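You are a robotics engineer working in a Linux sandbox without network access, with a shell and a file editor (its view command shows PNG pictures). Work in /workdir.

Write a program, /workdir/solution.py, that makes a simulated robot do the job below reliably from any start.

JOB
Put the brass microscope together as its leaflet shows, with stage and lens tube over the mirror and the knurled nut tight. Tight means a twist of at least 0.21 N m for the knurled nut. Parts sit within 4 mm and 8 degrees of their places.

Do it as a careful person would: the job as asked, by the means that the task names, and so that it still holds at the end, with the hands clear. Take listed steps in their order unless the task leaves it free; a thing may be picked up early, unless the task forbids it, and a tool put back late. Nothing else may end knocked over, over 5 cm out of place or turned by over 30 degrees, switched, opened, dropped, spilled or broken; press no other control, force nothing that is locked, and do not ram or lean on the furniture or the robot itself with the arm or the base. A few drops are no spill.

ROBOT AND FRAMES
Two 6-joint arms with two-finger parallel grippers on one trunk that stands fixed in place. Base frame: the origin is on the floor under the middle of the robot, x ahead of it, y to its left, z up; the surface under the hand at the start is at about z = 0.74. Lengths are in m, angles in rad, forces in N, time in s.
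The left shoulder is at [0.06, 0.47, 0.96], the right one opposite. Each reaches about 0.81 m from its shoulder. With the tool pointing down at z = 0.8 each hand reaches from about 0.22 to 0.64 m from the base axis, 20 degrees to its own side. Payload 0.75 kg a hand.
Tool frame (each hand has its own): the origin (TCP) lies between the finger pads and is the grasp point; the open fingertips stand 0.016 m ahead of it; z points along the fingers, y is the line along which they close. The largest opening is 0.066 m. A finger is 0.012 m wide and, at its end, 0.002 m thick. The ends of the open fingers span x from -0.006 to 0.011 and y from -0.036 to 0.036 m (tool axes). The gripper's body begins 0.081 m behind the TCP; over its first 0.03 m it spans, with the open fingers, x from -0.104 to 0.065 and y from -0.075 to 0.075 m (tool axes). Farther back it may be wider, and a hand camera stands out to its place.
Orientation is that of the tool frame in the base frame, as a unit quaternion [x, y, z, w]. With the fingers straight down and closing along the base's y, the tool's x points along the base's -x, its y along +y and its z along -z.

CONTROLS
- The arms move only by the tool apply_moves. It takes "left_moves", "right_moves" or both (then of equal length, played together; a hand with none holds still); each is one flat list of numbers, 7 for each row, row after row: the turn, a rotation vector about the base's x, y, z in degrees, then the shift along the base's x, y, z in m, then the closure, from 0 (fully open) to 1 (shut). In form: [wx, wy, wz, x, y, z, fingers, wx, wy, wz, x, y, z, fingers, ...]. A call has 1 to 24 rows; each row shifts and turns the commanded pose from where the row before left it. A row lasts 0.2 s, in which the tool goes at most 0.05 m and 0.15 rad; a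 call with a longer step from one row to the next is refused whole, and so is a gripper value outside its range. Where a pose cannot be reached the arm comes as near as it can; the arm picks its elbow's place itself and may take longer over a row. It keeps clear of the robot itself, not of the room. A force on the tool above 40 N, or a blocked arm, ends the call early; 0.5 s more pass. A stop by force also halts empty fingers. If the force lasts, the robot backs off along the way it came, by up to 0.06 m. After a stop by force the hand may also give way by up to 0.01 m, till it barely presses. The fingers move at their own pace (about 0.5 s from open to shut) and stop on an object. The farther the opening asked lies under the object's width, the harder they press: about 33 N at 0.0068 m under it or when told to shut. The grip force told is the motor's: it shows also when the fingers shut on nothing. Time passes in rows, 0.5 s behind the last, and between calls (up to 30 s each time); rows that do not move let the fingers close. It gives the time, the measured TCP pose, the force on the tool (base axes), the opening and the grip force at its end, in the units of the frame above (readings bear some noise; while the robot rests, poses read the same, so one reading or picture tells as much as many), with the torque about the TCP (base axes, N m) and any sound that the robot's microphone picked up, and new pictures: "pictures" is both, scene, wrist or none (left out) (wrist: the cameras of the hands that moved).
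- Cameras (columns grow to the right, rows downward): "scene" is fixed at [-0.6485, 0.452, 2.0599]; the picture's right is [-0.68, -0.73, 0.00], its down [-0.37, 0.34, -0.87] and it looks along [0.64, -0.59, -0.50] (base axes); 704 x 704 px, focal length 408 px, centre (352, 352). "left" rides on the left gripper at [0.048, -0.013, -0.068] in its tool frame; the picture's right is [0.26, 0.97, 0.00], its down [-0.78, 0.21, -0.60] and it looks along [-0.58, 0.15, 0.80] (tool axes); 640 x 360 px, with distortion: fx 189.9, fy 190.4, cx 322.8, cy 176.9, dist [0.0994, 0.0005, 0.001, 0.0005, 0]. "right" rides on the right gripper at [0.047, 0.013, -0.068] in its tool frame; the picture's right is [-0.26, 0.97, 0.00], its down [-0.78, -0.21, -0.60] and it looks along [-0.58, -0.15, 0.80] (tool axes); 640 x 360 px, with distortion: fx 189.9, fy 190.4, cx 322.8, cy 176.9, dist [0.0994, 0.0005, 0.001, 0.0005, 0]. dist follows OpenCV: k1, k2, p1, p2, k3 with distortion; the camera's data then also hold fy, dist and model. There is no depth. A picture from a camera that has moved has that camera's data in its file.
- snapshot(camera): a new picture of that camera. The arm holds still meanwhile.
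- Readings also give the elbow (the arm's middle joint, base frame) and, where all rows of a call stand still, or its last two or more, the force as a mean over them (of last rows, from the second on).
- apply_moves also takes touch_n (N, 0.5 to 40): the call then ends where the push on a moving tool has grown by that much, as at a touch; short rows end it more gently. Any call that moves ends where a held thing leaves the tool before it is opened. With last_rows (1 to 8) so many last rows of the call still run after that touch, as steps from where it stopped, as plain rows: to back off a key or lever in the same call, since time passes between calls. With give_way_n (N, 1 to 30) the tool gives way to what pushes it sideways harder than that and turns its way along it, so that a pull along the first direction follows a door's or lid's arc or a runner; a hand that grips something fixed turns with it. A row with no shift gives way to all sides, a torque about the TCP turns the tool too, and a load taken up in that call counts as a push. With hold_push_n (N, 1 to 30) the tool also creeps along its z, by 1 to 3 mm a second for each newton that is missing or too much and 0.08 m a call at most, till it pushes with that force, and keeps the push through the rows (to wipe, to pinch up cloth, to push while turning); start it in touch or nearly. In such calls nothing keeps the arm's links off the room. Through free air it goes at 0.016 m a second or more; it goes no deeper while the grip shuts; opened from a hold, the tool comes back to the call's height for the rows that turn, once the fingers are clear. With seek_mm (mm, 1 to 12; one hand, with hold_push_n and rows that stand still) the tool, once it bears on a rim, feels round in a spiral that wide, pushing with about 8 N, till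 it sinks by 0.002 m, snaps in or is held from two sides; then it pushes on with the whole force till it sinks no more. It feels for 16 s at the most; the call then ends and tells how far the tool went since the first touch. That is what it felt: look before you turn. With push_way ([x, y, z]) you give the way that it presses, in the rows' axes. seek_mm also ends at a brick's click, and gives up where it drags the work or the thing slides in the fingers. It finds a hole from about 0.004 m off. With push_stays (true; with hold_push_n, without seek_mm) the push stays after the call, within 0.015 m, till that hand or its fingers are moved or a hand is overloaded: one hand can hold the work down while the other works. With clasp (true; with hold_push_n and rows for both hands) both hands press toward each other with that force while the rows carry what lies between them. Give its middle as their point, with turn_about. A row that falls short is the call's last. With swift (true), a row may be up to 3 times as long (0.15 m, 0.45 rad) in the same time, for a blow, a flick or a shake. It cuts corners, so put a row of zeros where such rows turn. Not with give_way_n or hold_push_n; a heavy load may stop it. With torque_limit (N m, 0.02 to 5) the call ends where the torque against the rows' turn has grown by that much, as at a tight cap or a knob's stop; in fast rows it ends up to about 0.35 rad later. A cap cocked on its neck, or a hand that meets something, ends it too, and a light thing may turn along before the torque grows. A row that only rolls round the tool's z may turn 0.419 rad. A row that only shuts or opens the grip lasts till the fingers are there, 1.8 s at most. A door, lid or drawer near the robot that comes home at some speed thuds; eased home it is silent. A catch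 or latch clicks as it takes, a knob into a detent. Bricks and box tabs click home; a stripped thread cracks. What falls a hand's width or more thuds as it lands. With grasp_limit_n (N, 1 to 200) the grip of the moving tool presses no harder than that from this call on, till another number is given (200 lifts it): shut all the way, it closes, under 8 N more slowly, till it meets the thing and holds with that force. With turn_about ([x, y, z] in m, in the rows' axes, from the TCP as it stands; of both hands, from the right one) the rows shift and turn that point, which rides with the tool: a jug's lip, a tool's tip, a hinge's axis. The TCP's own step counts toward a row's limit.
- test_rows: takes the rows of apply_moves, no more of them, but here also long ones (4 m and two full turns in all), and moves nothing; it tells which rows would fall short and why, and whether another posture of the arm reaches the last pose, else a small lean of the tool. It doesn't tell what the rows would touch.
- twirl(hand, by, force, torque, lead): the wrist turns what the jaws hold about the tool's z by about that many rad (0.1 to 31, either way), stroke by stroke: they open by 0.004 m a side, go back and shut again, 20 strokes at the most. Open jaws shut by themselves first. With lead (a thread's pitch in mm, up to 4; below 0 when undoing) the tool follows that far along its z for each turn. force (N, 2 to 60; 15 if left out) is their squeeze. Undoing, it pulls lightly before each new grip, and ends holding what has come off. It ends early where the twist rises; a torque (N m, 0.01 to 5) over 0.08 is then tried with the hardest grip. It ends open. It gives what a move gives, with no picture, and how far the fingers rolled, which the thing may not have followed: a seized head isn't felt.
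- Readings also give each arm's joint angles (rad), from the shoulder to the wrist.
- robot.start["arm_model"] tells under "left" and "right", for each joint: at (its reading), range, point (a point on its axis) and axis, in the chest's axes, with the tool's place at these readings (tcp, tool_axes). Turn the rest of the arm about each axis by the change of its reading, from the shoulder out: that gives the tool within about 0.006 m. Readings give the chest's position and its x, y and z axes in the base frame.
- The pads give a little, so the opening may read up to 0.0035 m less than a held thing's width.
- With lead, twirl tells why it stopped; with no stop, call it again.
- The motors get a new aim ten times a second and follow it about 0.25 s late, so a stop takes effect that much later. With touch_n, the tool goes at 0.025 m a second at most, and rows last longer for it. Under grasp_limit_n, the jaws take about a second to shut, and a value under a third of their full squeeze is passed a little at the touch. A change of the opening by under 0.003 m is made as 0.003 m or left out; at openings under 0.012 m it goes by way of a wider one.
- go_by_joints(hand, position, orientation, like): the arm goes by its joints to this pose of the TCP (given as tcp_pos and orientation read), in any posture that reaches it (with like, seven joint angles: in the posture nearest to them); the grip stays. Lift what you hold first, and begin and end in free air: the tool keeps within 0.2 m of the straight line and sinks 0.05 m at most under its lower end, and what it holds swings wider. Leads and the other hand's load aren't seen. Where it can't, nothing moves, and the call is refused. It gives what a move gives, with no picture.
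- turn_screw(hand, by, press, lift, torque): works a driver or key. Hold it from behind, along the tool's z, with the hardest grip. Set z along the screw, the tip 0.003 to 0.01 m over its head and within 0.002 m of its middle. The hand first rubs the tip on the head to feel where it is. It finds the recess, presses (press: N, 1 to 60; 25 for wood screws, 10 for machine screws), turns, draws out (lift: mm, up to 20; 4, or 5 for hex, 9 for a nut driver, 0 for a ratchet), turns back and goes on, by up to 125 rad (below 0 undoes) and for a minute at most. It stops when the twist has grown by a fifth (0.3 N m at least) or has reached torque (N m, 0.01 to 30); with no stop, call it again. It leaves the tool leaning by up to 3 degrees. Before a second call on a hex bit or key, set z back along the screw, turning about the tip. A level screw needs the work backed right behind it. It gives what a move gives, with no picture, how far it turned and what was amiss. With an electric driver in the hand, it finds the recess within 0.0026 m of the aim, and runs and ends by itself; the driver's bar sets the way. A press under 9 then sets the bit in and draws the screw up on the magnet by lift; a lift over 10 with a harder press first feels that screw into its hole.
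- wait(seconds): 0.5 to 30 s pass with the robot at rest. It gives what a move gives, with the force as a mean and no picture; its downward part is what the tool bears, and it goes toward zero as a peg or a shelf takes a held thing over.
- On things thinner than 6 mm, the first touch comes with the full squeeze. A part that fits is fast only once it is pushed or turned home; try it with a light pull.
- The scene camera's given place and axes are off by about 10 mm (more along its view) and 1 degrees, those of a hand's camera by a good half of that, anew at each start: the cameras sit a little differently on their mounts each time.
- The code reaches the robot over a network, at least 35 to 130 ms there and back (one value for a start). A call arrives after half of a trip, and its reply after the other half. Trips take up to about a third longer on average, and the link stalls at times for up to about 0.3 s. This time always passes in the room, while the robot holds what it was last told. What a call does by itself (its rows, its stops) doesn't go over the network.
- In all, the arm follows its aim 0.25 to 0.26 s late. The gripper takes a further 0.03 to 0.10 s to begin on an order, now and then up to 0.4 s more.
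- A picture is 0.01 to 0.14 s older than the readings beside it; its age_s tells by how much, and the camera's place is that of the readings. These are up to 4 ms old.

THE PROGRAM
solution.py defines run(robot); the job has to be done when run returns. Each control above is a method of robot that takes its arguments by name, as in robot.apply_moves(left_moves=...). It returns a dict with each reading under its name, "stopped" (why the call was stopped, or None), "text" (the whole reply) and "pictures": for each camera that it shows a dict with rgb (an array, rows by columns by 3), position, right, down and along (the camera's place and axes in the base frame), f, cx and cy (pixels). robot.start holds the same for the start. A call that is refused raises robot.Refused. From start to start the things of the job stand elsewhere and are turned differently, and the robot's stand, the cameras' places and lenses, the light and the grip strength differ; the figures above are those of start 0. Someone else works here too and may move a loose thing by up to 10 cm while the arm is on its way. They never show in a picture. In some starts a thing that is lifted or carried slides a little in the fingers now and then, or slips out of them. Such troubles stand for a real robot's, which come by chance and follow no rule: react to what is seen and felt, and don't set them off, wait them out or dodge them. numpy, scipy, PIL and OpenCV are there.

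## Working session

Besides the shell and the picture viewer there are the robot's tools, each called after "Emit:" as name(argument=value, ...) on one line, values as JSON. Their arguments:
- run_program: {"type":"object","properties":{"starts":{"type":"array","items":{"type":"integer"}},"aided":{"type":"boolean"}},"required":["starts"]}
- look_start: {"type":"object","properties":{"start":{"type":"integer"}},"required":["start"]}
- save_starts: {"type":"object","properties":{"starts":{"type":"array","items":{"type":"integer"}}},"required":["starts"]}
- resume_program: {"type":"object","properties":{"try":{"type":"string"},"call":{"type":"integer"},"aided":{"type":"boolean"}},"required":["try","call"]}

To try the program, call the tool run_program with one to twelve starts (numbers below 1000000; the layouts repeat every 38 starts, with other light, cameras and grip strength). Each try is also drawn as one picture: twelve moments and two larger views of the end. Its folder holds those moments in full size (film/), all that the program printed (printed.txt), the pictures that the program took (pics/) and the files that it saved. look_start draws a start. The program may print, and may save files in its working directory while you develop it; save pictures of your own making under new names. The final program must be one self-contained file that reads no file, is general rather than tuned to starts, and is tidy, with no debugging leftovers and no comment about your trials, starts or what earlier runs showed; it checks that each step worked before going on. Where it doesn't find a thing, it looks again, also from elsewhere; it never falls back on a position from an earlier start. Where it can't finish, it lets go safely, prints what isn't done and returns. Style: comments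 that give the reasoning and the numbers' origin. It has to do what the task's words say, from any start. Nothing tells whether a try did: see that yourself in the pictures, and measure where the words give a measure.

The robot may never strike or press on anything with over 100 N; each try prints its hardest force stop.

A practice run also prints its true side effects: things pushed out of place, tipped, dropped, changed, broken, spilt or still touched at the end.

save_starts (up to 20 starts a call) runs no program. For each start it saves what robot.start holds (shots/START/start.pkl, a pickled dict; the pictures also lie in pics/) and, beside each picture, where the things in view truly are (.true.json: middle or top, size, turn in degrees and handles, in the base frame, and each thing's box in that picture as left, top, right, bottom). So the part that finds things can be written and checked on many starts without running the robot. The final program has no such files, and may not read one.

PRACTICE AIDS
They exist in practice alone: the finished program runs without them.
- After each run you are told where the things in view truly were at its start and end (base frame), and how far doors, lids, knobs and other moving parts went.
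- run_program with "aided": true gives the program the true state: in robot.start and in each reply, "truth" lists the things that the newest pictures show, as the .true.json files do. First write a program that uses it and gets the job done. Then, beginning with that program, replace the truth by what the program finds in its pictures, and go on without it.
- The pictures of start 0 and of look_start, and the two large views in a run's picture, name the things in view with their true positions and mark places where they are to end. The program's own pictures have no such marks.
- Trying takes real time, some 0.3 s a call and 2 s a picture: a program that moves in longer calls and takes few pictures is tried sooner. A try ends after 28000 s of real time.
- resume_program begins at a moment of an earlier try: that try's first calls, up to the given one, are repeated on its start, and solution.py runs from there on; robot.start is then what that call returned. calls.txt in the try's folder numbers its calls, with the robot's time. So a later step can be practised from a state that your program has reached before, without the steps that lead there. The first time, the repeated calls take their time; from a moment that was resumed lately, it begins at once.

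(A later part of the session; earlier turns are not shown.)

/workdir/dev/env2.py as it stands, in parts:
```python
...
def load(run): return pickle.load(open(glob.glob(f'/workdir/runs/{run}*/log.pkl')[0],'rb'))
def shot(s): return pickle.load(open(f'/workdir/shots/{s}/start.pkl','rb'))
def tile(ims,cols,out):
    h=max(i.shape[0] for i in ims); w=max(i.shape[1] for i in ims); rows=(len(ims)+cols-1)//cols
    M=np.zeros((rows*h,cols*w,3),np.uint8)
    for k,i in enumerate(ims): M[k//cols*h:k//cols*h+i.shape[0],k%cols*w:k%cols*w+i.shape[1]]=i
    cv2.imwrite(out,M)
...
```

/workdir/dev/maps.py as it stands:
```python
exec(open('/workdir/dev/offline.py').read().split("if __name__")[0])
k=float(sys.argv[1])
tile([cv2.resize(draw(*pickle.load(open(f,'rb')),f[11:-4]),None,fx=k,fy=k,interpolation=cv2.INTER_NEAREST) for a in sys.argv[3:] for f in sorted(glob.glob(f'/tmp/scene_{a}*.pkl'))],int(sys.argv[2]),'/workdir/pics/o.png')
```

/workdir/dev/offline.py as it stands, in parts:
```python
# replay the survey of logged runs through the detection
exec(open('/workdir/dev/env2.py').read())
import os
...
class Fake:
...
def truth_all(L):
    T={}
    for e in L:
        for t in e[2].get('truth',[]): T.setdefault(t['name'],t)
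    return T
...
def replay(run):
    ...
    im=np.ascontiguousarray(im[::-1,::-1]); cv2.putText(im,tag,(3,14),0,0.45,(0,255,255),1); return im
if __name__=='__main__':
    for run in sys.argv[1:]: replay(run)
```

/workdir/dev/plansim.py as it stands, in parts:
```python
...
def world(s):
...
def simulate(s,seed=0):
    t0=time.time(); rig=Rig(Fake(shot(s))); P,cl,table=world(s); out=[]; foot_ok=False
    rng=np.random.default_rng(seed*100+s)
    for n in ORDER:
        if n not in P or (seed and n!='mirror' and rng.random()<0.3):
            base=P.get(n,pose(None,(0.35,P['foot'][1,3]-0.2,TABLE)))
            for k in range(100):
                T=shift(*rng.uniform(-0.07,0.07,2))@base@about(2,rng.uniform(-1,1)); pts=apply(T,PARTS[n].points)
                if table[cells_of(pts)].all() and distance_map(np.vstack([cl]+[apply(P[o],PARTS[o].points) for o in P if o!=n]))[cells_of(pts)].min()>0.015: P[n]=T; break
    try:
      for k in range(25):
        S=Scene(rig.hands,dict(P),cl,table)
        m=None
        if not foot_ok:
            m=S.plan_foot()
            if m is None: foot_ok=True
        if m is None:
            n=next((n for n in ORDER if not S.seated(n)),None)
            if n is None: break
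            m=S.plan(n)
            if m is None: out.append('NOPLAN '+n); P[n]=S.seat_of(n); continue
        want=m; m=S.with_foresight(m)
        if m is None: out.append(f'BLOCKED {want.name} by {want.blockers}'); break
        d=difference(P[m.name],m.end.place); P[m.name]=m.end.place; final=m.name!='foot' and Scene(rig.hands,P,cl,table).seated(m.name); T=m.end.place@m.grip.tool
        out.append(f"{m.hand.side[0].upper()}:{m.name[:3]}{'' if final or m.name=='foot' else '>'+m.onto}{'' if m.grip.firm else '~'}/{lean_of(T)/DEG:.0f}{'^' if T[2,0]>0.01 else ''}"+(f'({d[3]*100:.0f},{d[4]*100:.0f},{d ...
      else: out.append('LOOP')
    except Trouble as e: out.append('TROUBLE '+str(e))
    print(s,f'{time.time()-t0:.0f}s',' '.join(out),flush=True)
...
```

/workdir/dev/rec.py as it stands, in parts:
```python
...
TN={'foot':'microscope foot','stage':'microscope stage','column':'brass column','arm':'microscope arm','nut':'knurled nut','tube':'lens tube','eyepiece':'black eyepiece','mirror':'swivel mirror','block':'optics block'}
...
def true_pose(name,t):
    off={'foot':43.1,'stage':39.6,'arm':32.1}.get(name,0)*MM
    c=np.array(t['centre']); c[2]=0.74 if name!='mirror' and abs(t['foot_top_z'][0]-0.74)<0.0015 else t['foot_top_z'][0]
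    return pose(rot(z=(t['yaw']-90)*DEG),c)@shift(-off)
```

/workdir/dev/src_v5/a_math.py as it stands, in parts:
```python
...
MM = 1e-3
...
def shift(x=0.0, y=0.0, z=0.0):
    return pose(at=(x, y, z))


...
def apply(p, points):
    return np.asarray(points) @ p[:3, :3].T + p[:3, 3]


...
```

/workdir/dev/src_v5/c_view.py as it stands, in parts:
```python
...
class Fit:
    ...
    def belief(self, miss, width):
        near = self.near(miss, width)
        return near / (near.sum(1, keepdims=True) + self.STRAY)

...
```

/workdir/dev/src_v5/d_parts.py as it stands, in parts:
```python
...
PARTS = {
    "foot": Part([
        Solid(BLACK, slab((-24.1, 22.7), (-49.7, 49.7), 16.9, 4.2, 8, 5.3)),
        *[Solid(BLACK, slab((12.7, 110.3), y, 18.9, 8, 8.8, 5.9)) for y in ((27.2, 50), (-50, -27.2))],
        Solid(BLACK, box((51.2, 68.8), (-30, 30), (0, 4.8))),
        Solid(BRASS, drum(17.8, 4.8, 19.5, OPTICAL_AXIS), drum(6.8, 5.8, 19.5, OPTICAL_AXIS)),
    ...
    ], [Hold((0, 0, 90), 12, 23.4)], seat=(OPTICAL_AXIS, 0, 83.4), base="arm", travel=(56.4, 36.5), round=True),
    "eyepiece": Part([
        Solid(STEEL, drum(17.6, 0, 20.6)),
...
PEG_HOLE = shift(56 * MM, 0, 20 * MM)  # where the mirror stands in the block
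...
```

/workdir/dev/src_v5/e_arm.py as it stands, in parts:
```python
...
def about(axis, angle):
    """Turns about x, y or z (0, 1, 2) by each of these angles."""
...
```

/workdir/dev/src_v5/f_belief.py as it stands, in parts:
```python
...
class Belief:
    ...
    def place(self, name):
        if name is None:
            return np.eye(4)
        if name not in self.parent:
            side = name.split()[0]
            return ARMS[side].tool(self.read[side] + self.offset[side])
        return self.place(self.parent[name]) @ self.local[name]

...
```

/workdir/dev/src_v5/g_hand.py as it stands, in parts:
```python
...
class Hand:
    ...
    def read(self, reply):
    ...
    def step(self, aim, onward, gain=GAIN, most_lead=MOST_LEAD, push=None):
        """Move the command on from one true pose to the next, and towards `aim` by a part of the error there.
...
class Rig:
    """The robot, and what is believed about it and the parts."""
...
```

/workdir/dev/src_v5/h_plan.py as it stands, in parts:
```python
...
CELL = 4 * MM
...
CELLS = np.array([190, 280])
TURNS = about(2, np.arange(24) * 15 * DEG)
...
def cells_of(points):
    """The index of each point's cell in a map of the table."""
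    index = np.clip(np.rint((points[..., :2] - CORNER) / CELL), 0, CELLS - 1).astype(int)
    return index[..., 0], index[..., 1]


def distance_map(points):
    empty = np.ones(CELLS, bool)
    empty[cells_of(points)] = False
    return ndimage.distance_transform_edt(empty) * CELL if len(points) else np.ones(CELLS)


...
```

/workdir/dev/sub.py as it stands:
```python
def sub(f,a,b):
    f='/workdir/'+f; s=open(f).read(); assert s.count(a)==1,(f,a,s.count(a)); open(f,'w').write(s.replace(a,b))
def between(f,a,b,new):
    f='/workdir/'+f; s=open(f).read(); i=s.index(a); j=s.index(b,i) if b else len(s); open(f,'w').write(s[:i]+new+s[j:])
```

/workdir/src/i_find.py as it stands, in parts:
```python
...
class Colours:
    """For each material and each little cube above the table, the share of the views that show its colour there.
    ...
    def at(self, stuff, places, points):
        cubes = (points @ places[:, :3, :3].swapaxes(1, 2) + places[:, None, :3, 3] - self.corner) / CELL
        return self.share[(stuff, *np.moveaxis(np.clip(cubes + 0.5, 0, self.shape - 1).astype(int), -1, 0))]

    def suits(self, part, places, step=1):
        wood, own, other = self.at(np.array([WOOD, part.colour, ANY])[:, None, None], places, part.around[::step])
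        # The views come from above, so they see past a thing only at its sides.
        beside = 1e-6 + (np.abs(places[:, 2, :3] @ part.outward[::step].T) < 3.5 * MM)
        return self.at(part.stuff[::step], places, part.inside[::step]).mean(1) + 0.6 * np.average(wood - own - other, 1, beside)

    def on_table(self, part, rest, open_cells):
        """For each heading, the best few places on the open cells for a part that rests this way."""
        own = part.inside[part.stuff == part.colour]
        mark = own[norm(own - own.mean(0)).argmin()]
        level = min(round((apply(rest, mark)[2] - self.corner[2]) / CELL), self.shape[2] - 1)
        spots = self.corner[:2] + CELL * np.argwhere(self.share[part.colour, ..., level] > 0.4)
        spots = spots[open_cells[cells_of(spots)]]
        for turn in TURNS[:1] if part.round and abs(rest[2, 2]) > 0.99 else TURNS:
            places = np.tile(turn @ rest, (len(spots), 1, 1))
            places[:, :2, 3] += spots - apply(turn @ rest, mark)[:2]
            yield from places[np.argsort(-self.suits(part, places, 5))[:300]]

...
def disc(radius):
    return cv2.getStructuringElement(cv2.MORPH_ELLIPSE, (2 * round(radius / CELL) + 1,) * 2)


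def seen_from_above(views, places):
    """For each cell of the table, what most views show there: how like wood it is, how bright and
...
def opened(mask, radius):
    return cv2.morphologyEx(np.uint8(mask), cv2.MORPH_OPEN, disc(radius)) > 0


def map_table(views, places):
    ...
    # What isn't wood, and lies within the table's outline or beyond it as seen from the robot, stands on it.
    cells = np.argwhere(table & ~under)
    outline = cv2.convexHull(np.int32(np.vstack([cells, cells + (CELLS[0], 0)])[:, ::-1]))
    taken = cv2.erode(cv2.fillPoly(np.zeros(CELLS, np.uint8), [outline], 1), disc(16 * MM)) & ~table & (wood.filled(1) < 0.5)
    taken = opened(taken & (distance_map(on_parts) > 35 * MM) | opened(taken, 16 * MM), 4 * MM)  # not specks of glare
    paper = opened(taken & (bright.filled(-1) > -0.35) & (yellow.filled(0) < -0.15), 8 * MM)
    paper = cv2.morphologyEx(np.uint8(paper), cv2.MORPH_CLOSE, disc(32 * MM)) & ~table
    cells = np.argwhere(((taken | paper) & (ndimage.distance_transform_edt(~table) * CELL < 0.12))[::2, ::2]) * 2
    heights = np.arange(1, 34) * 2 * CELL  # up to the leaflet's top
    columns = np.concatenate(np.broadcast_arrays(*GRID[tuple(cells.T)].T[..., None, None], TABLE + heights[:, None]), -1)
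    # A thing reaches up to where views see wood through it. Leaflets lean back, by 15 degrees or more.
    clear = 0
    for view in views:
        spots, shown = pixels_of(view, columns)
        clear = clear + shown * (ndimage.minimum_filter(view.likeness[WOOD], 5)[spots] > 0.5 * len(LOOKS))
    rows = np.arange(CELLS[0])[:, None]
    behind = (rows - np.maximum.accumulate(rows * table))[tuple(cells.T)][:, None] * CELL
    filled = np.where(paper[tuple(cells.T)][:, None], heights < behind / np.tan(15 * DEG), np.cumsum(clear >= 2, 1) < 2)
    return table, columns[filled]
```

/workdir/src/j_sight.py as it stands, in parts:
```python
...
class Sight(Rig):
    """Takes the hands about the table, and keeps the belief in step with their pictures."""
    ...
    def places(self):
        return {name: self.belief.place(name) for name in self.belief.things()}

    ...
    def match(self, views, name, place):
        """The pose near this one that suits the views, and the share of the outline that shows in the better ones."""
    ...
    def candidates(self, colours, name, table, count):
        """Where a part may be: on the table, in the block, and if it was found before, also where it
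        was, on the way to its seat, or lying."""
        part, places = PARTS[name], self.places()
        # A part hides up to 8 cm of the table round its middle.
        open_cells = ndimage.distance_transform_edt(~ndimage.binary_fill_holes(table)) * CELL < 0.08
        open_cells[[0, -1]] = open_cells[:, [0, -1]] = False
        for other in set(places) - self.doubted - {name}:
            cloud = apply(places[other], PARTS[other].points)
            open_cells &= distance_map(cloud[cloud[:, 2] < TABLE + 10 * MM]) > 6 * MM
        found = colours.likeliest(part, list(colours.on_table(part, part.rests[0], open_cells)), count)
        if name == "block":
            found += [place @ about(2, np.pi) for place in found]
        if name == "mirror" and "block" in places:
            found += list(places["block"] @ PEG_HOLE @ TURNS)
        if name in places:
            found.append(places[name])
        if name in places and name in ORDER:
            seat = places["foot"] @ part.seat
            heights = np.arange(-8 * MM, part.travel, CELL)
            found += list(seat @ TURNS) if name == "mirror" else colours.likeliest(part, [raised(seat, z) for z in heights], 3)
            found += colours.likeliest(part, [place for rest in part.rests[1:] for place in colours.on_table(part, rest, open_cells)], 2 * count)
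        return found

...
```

View /workdir/pics/o.png

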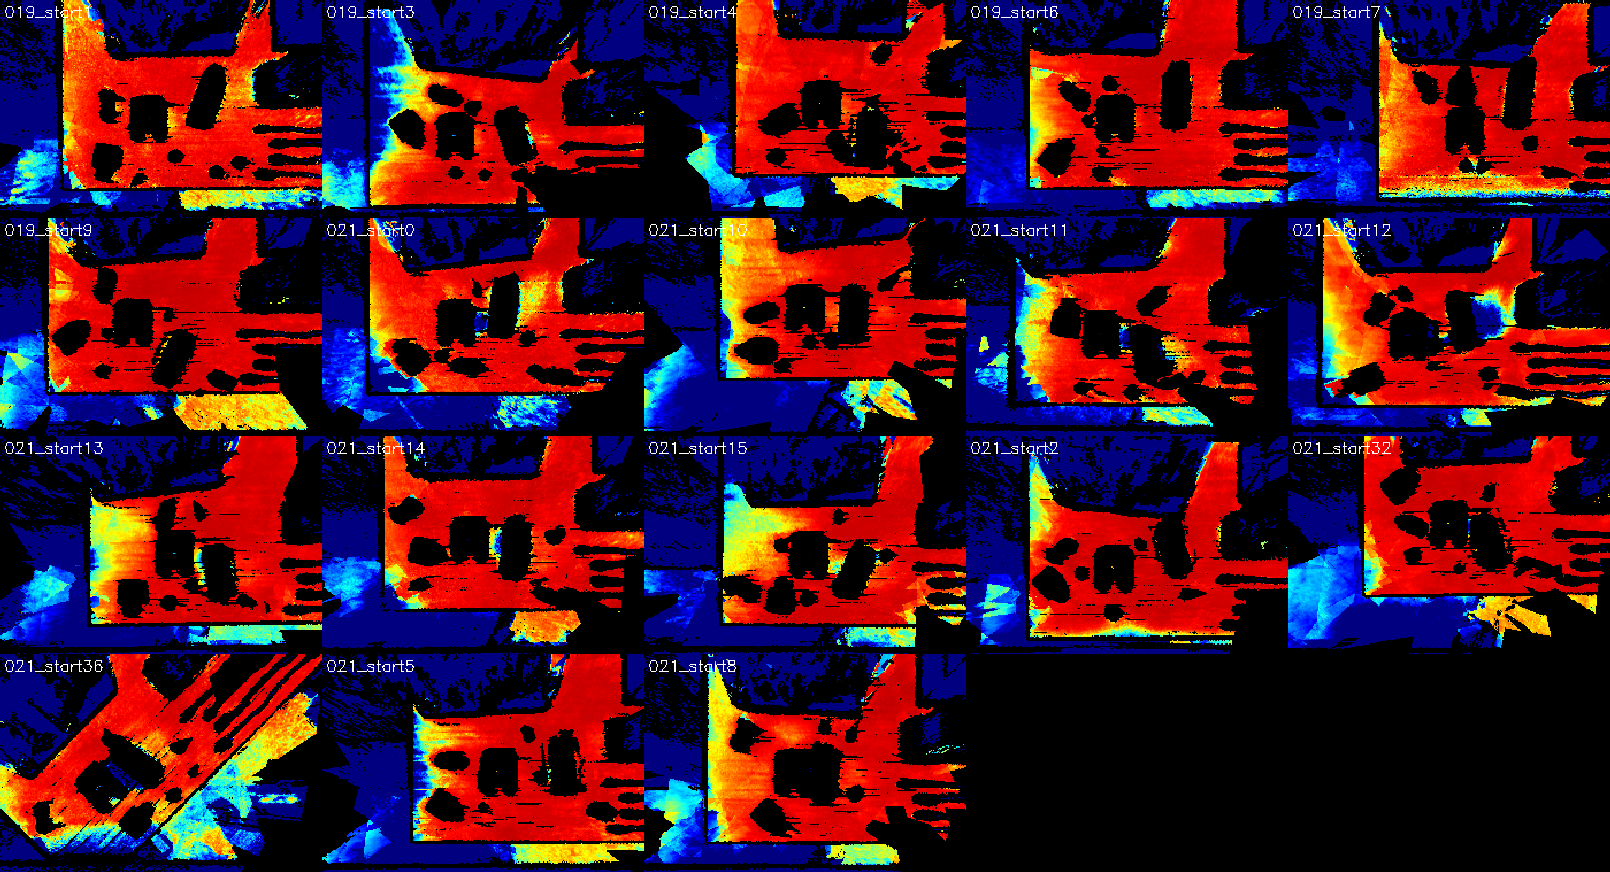

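```bash
cd /workdir; export OMP_NUM_THREADS=1 OPENBLAS_NUM_THREADS=1; cat > /tmp/t2.py <<'E'
exec(open('/workdir/dev/env2.py').read())
ims=[]
for f in sorted(glob.glob('/tmp/above_*.pkl')):
    P,(wood,bright,yellow,step)=pickle.load(open(f,'rb'))
    on_parts = np.vstack([apply(place, PARTS[name].points) for name, place in P.items()])
    under = distance_map(on_parts) < 18 * MM
    plain = (wood.filled(0) > 0.2) & (ndimage.median_filter(step.filled(1), 3) < 2.2 * np.ma.median(step[wood > 0.7]))
    core = distance_map(on_parts) < 10*MM
    patches = ndimage.label(opened(plain|core, 12 * MM))[0]
    table = np.isin(patches, patches[core]) & (patches > 0)
    t2 = ndimage.binary_fill_holes(cv2.morphologyEx(np.uint8(table|core), cv2.MORPH_CLOSE, disc(20*MM)))
    im=np.zeros((*CELLS,3),np.uint8); im[plain]=(70,70,70); im[t2]=(60,200,90); im[table]=(90,140,170); im[cells_of(on_parts)]=255
    im=np.ascontiguousarray(im[::-1,::-1]); cv2.putText(im,f[11:-4],(3,14),0,0.45,(255,255,255),1); ims.append(cv2.resize(im,None,fx=1.15,fy=1.15,interpolation=cv2.INTER_NEAREST))
tile(ims,5,'/workdir/pics/o.png')
E
python3 /tmp/t2.py
cat > /tmp/t1.py <<'E'
exec(open('/workdir/dev/offline.py').read().split("if __name__")[0])
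for run in sys.argv[1:]:
    L=load(run); job,views=replay(run)
    T=truth_all(L[:60]); col=Colours(views,job.MIDDLE,0.44,0.07); part=PARTS['eyepiece']
    if 'eyepiece' not in job.places():
        tp=true_pose('eyepiece',T[TN['eyepiece']]); tp[:3,3]+=job.belief.place('block')[:3,3]-true_pose('block',T[TN['block']])[:3,3]; say('true',tp[:3,3],col.suits(part,tp[None]),job.match(views,'eyepiece',tp)[0])
        for p in job.candidates(col,'eyepiece',job.table,10): say('  ',p[:2,3],col.suits(part,p[None]), col.at(part.stuff,p[None],part.inside).mean(), job.match(views,'eyepiece',p)[0])
    else:
        say(sorted([round(job.match(views,'mirror',p)[0],2) for p in job.places()['block']@PEG_HOLE@TURNS])[-5:])
E
(python3 /tmp/t1.py 021_start11 019_start6 > /tmp/a.txt & python3 /tmp/t1.py 021_start12 > /tmp/b.txt; wait); cat /tmp/a.txt /tmp/b.txt
```

```text
021_start11 tries 4 views 16 missing {'eyepiece'} foo 8,-2,-0° blo 7,-3,0° mir 7,-2,-2° sta 10,-2,-1° col 8,-1 arm 8,-4,-1° nut 6,-2 tub 5,-5 2 2 15 2s
true [ 0.36 -0.09  0.74] [0.48] 0.8742966604398417
   [ 0.35 -0.1 ] [0.51] 0.3647040524374411 0.8662489962955253
   [0.72 0.1 ] [0.42] 0.5102307139316463 0.5311593129284786
   [0.17 0.26] [0.36] 0.4974190347295917 0.360458670904306
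   [0.17 0.31] [0.36] 0.4669999481486291 0.38974491281615953
   [ 0.17 -0.17] [0.35] 0.4619242581352592 0.41308205772609813
   [0.17 0.29] [0.35] 0.4625505087176364 0.34987389837912836
   [0.17 0.24] [0.35] 0.5362505140893087 0.3524698669663012
   [ 0.17 -0.15] [0.34] 0.4602922103740275 0.3909582242069601
   [ 0.17 -0.19] [0.34] 0.5146510080806912 0.38927131604749793
   [ 0.17 -0.12] [0.34] 0.4481584466807545 0.37695487670167344
019_start6 tries 2 views 16 missing {'mirror'} foo 2,-2,0° blo 4,-3,0° sta 2,-2,0° col 4,-2 arm 3,-2,-0° nut 2,-3 tub 2,-2 eye 3,-2 2 2 14 3s
[np.float64(0.72), np.float64(0.72), np.float64(0.73), np.float64(0.73), np.float64(0.73)]
021_start12 tries 4 views 16 missing {'eyepiece'} foo 2,-1,-0° blo 2,-3,0° mir 2,-3,-0° sta 3,-0,-1° col 4,-3 arm 4,-1,-0° nut 1,-2 tub 2,-2 3 2 17 3s
true [0.43 0.09 0.74] [0.52] 0.8646324048822775
   [0.43 0.09] [0.52] 0.3685873132098435 0.8736506630622779
   [ 0.87 -0.26] [0.47] 0.4962013474450662 0.44135928023206306
   [ 0.75 -0.06] [0.42] 0.559278618642374 0.4875688077127589
   [0.17 0.38] [0.37] 0.49358442158868115 0.2790929153248079
   [ 0.16 -0.13] [0.37] 0.5421278232442482 0.1632167104957183
   [0.17 0.33] [0.37] 0.4963952699676156 0.23927844000196022
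   [0.17 0.35] [0.37] 0.4936683975160122 0.20524942479627306
   [ 0.16 -0.2 ] [0.37] 0.5391884228480716 0.17066886794370284
   [ 0.16 -0.18] [0.37] 0.5366488524313484 0.17344164762517433
   [0.17 0.37] [0.36] 0.49275464409819025 0.24611102760221068
```

View /workdir/pics/o.png

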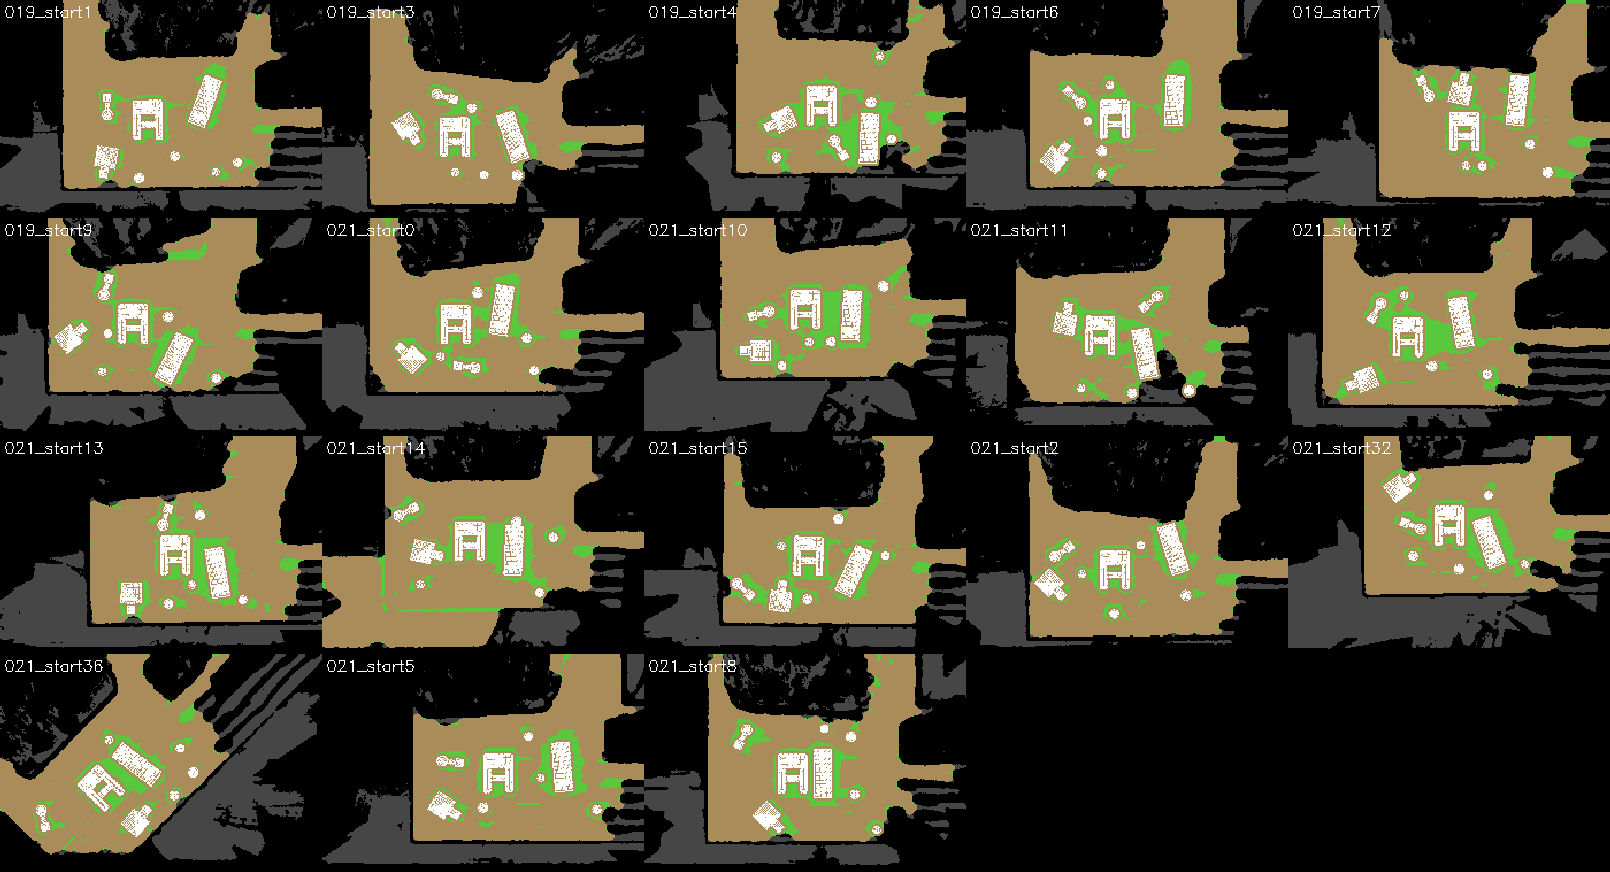

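```bash
cd /workdir; export OMP_NUM_THREADS=1 OPENBLAS_NUM_THREADS=1; python3 - <<'E'
exec(open('/workdir/dev/sub.py').read())
f='src/i_find.py'
between(f,"def map_table(views, places):","    paper = opened(taken &",'''def hull_of(cells):
    return cv2.fillPoly(np.zeros(CELLS, np.uint8), [cv2.convexHull(np.int32(cells[:, ::-1]))], 1)


def map_table(views, places):
    """The cells that are bare table or lie under a part, and points on everything else that stands there.

    The floor has nearly the table's colour, but the table's edge shows at the same place in every view."""
    wood, bright, yellow, step = seen_from_above(views, places)
    to_parts = distance_map(np.vstack([apply(place, PARTS[name].points) for name, place in places.items()]))
    under = to_parts < 18 * MM  # shadows and reflections lie round each part
    smooth = ndimage.median_filter(step.filled(1), 3) < 2.2 * np.ma.median(step[wood > 0.7])

    def reached(least):
        patches = ndimage.label(opened(under | smooth & (wood.filled(0) > least), 12 * MM))[0]
        return np.isin(patches, patches[under]) & (patches > 0)

    # Glare can hide a piece of the edge, so pale wood counts only within the outline of what is surely table.
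    table = reached(0.2) & (hull_of(np.argwhere(reached(0.8))) > 0)
    table |= ndimage.binary_fill_holes(table) & ((wood.filled(1) > 0.15) | (to_parts < 35 * MM))
    # What isn't wood, and lies within the table's outline or beyond it as seen from the robot, stands on it.
    cells = np.argwhere(table & ~under)
    outline = hull_of(np.vstack([cells, cells + (CELLS[0], 0)]))
    taken = cv2.erode(outline, disc(16 * MM)) & ~table & (wood.filled(1) < 0.5)
    taken = opened(taken & (to_parts > 35 * MM) | opened(taken, 16 * MM), 4 * MM)
''')
E
cat > /tmp/t1.py <<'E'
exec(open('/workdir/dev/offline.py').read().split("if __name__")[0])
c0=Sight.candidates
def cands(s,col,name,table,count):
    out=c0(s,col,name,table,count)
    if name in('eyepiece','block'): say(name,count,[(int(p[0,3]*1000),int(p[1,3]*1000),int(100*col.suits(PARTS[name],p[None])[0])) for p in out[:count]])
    return out
Sight.candidates=cands
for run in sys.argv[1:]: replay(run)
E
(python3 /tmp/t1.py 021_start11 019_start6 > /tmp/a.txt & python3 /tmp/t1.py 021_start12 021_start14 > /tmp/b.txt; wait); cat /tmp/a.txt /tmp/b.txt
```

```text
block 4 [(423, -14, 76), (396, -25, 73), (408, -17, 72), (439, -14, 72)]
eyepiece 4 [(722, 93, 41), (354, -98, 41), (558, 229, 35), (174, 309, 35)]
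021_start11 tries 4 views 16 missing set() foo 8,-2,-0° blo 7,-3,0° mir 7,-2,-2° sta 10,-2,-0° col 8,-1 arm 8,-4,-1° nut 7,-2 tub 5,-5 eye 6,-3 2 2 14 3s
block 4 [(582, -127, 79), (588, -115, 77), (566, -123, 77), (594, -135, 77)]
eyepiece 4 [(454, 173, 59), (466, 181, 47), (722, 69, 43), (746, -30, 42)]
block 4 [(582, -127, 79), (588, -115, 77), (566, -123, 77), (594, -135, 77)]
block 10 [(582, -127, 79), (588, -115, 77), (566, -123, 77), (594, -135, 77), (513, -120, 77), (593, -124, 76), (569, -124, 75), (550, -119, 75), (579, -107, 74), (605, -132, 74)]
019_start6 tries 2 views 16 missing {'mirror'} foo 2,-2,0° blo 4,-3,0° sta 2,-2,0° col 4,-2 arm 3,-2,-0° nut 2,-3 tub 2,-2 eye 3,-2 2 2 14 3s
block 4 [(512, -1, 74), (555, 9, 73), (527, 5, 72), (571, 16, 70)]
eyepiece 4 [(426, 85, 47), (870, -262, 44), (758, -78, 43), (754, -58, 41)]
021_start12 tries 4 views 16 missing set() foo 2,-1,-0° blo 2,-3,0° mir 2,-3,-0° sta 3,-0,-1° col 4,-3 arm 4,-1,-0° nut 1,-2 tub 2,-2 eye 2,-2 2 2 16 3s
block 4 [(465, -68, 74), (480, -65, 73), (483, -66, 72), (499, -66, 72)]
eyepiece 4 [(338, -154, 65), (338, -138, 52), (762, -6, 48), (774, -30, 43)]
021_start14 tries 3 views 16 missing set() foo 1,2,0° blo 3,1,0° mir 3,0,1° sta 2,2,0° col 2,2 arm 2,3,1° nut 3,1 tub 4,1 eye 3,-0 2 2 12 3s
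```

```bash
cd /workdir; export OMP_NUM_THREADS=1 OPENBLAS_NUM_THREADS=1; python3 - <<'E'
exec(open('/workdir/dev/sub.py').read())
f='src/i_find.py'
sub(f,'''        for turn in TURNS[:1] if part.round and abs(rest[2, 2]) > 0.99 else TURNS:
''','''        turns = TURNS[:1] if part.round and abs(rest[2, 2]) > 0.99 else TURNS
        for turn in turns:
''')
sub(f,"[:300]]","[:7200 // len(turns)]]")
f='src/j_sight.py'
sub(f,'''            found += [place @ about(2, np.pi) for place in found]
''','''            # Its colour tells little about where its ends are, and which is which.
            found = [place @ shift(x) @ turn for place in found[:count // 3] for x in np.arange(-4, 5) * 16 * MM for turn in TURNS[::12]]
''')
E
(python3 dev/offline.py 021_start0 021_start2 021_start5 021_start8 021_start10 021_start11 019_start1 019_start3 019_start4 > /tmp/a.txt 2>&1 &  python3 dev/offline.py 021_start12 021_start13 021_start14 021_start15 021_start32 021_start36 019_start6 019_start7 019_start9 > /tmp/b.txt 2>&1; wait); cat /tmp/a.txt /tmp/b.txt | awk '{print $1,$3,$7,$8,$10,$11,$(NF-1)}';  python3 dev/maps.py 1.1 5 021 019
```

```text
021_start0 4 set() foo blo -2,0,0° 14
021_start2 3 set() foo blo 3,-2,0° 14
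021_start5 3 set() foo blo 3,1,1° 15
021_start8 3 set() foo blo 2,-3,0° 14
021_start10 3 set() foo blo 0,3,0° 16
021_start11 4 set() foo blo 7,-3,0° 15
019_start1 2 set() foo blo 3,-0,1° 15
019_start3 3 set() foo blo -7,2,0° 15
019_start4 4 set() foo blo -1,-3,1° 14
021_start12 4 set() foo blo 2,-3,0° 18
021_start13 3 set() foo blo 5,4,1° 14
021_start14 3 set() foo blo 3,1,0° 14
021_start15 3 set() foo blo -2,-8,0° 20
021_start32 3 set() foo blo 7,2,1° 17
021_start36 3 set() foo blo 7,2,0° 15
019_start6 2 set() foo blo 4,-4,0° 14
019_start7 2 set() foo blo 11,-0,0° 15
019_start9 3 set() foo blo -1,0,0° 15
```

View /workdir/pics/o.png

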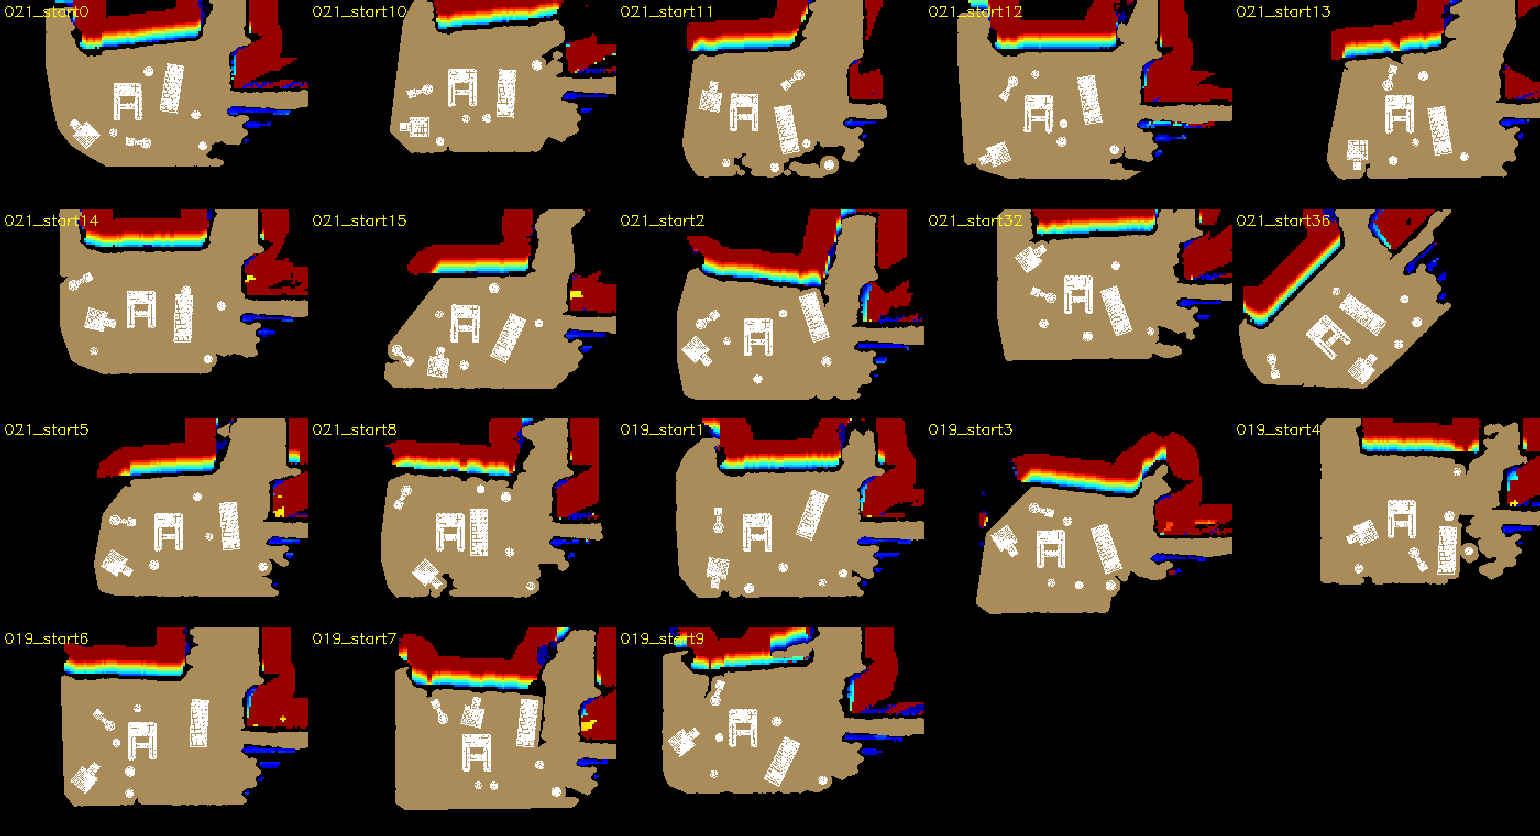

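```bash
cd /workdir; export OMP_NUM_THREADS=1 OPENBLAS_NUM_THREADS=1; python3 - <<'E'
exec(open('/workdir/dev/sub.py').read())
f='src/i_find.py'
between(f,"    # Glare can hide a piece","    heights = np.arange(1, 34)",'''    ground = reached(0.2)
    ground |= ndimage.binary_fill_holes(ground) & ((wood.filled(1) > 0.15) | (to_parts < 35 * MM))
    # Glare can hide a piece of the edge, so pale wood counts only within the outline of what is surely table.
    table = ground & (hull_of(np.argwhere(reached(0.8))) > 0)
    # What isn't wood, and lies within the table's outline or beyond it as seen from the robot, stands on it.
    cells, other = np.argwhere(table & ~under), ~ground & (wood.filled(1) < 0.5)
    taken = cv2.erode(hull_of(np.vstack([cells, cells + (CELLS[0], 0)])), disc(16 * MM)) & other
    taken = opened(taken & (to_parts > 35 * MM) | opened(taken, 16 * MM), 4 * MM)
    paper = opened(other & (bright.filled(-1) > -0.35) & (yellow.filled(0) < -0.15), 8 * MM)
    sheets = ndimage.label(cv2.morphologyEx(np.uint8(paper), cv2.MORPH_CLOSE, disc(32 * MM)) & ~ground)[0]
    paper = np.isin(sheets, sheets[taken]) & (sheets > 0)
    cells = np.argwhere(((taken | paper) & (ndimage.distance_transform_edt(~ground) * CELL < 0.12))[::2, ::2]) * 2
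''')
sub(f,"np.maximum.accumulate(rows * table)","np.maximum.accumulate(rows * ground)")
sub('dev/plansim.py',"    t0=time.time(); rig=Rig(Fake(shot(s))); P,cl,table=world(s); out=[]; foot_ok=False\n","""    t0=time.time(); rig=Rig(Fake(shot(0))); out=[]; foot_ok=False
    if s>=1000: P,table,cl=pickle.load(open(sorted(glob.glob(f'/tmp/scene_*_start{s-1000}.pkl'))[-1],'rb'))
    else: P,cl,table=world(s)
""")
E
(python3 dev/offline.py 021_start0 021_start2 021_start5 021_start8 021_start10 021_start11 019_start1 019_start3 019_start4 > /tmp/a.txt 2>&1 &  python3 dev/offline.py 021_start12 021_start13 021_start14 021_start15 021_start32 021_start36 019_start6 019_start7 019_start9 > /tmp/b.txt 2>&1; wait); cat /tmp/a.txt /tmp/b.txt | grep -c 'set()';  python3 dev/maps.py 0.9 6 021 019
(python3 dev/plansim.py 1000 1001 1002 1003 1004 1005 1006 1007 1008 > /tmp/a.txt 2>&1 & python3 dev/plansim.py 1009 1010 1011 1012 1013 1014 1015 1032 1036 > /tmp/b.txt 2>&1; wait); cat /tmp/a.txt /tmp/b.txt
```

```text
18
1000 14s L:foo/15(-2,8,15,ax0.3) R:mir>block/30 L:mir/30 L:sta/0 L:col/0 L:arm/0 L:nut/45 L:tub/35 L:eye/30
1001 7s L:foo/15(-10,2,15,ax1.0) R:mir/20 L:sta/5 R:col/35 L:arm/5 L:nut/5 L:tub/0 R:eye/30
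1002 7s L:foo/5(-6,-2,0,ax1.0) R:mir/15 L:sta/5^ L:col/0 L:arm/0 L:nut/10 R:tub/20 R:eye/25
1003 8s L:foo/0(-4,-8,15,ax0.3) R:mir/15^ L:sta/0 L:col/0 L:arm/10 L:nut/20 L:tub/10 L:eye/10
1004 10s R:arm>table/5 R:foo/45(-14,-4,0,ax1.0) R:mir/15 L:sta/30 R:col/30 R:arm/0 L:nut/25 R:tub/0 R:eye/0
1005 10s R:foo/30(-10,-4,15,ax1.0) R:mir/15 L:sta>table/5^ L:sta/25 R:col/0 L:arm>table/10 R:arm/25 R:nut/5 R:tub/10 R:eye/25
1006 6s L:foo/20(-16,-10,30,ax0.9) R:mir/15 L:sta/10 L:col/25 L:arm/5 L:nut/10 L:tub/15 L:eye/15
1007 13s R:sta>table~/45 R:foo/25(-2,-8,0,ax0.0) R:mir/15 R:sta/0 R:col/0 L:arm>table~/20 R:arm/15 R:nut/0 R:tub/0 R:eye/10
1008 4s L:foo/15(-2,6,0,ax0.0) L:mir/15 L:sta/0 L:col/45 L:arm/5 L:nut/35 R:tub/50 R:eye/45
1009 5s L:foo/20(-6,0,0,ax1.0) L:mir/15 L:sta/0 L:col/5 L:arm/30 L:nut/30 L:tub/30 L:eye/0
1010 21s L:arm>table/5 L:sta>table/35 L:foo/50(-8,16,15,ax0.3) R:mir>block/5 L:mir/45 L:sta/30 L:col/20 L:arm/5 L:nut/25 R:tub>table/20 L:tub/5 L:eye/0
1011 5s L:foo/10(-4,0,0,ax1.0) L:mir/15 L:sta/5 L:col/0 NOPLAN arm L:nut/0 L:tub/35 L:eye/25
1012 6s R:mir>block/25 L:mir/20 L:sta/10 L:col/20 L:arm/0 L:nut/25 L:tub/0 L:eye/0
1013 6s L:arm>table~/35 L:foo/40(-4,10,30,ax0.5) R:mir/20 L:sta/5 L:col/25 L:arm/10 L:nut/5 R:tub/35 R:eye/30
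1014 5s L:foo/30(-16,-4,0,ax1.0) R:mir/15 L:sta/0 L:col/0 L:arm/20 R:nut/20 R:tub/30 R:eye/20
1015 10s L:nut>table/5 L:foo/25(-10,2,30,ax0.9) R:mir/15 L:sta/15 L:col/10 L:arm/0 L:nut/15 R:tub/30 R:eye/15
1032 5s L:tub>table/10 L:foo/50(-16,4,30,ax0.5) R:mir/15 NOPLAN stage R:col/35 L:arm/5 L:nut/5 L:tub/10 R:eye/45
1036 4s L:mir/15 L:sta/0 L:col/15 L:arm/10^ L:nut/15 L:tub/35 L:eye/35
```

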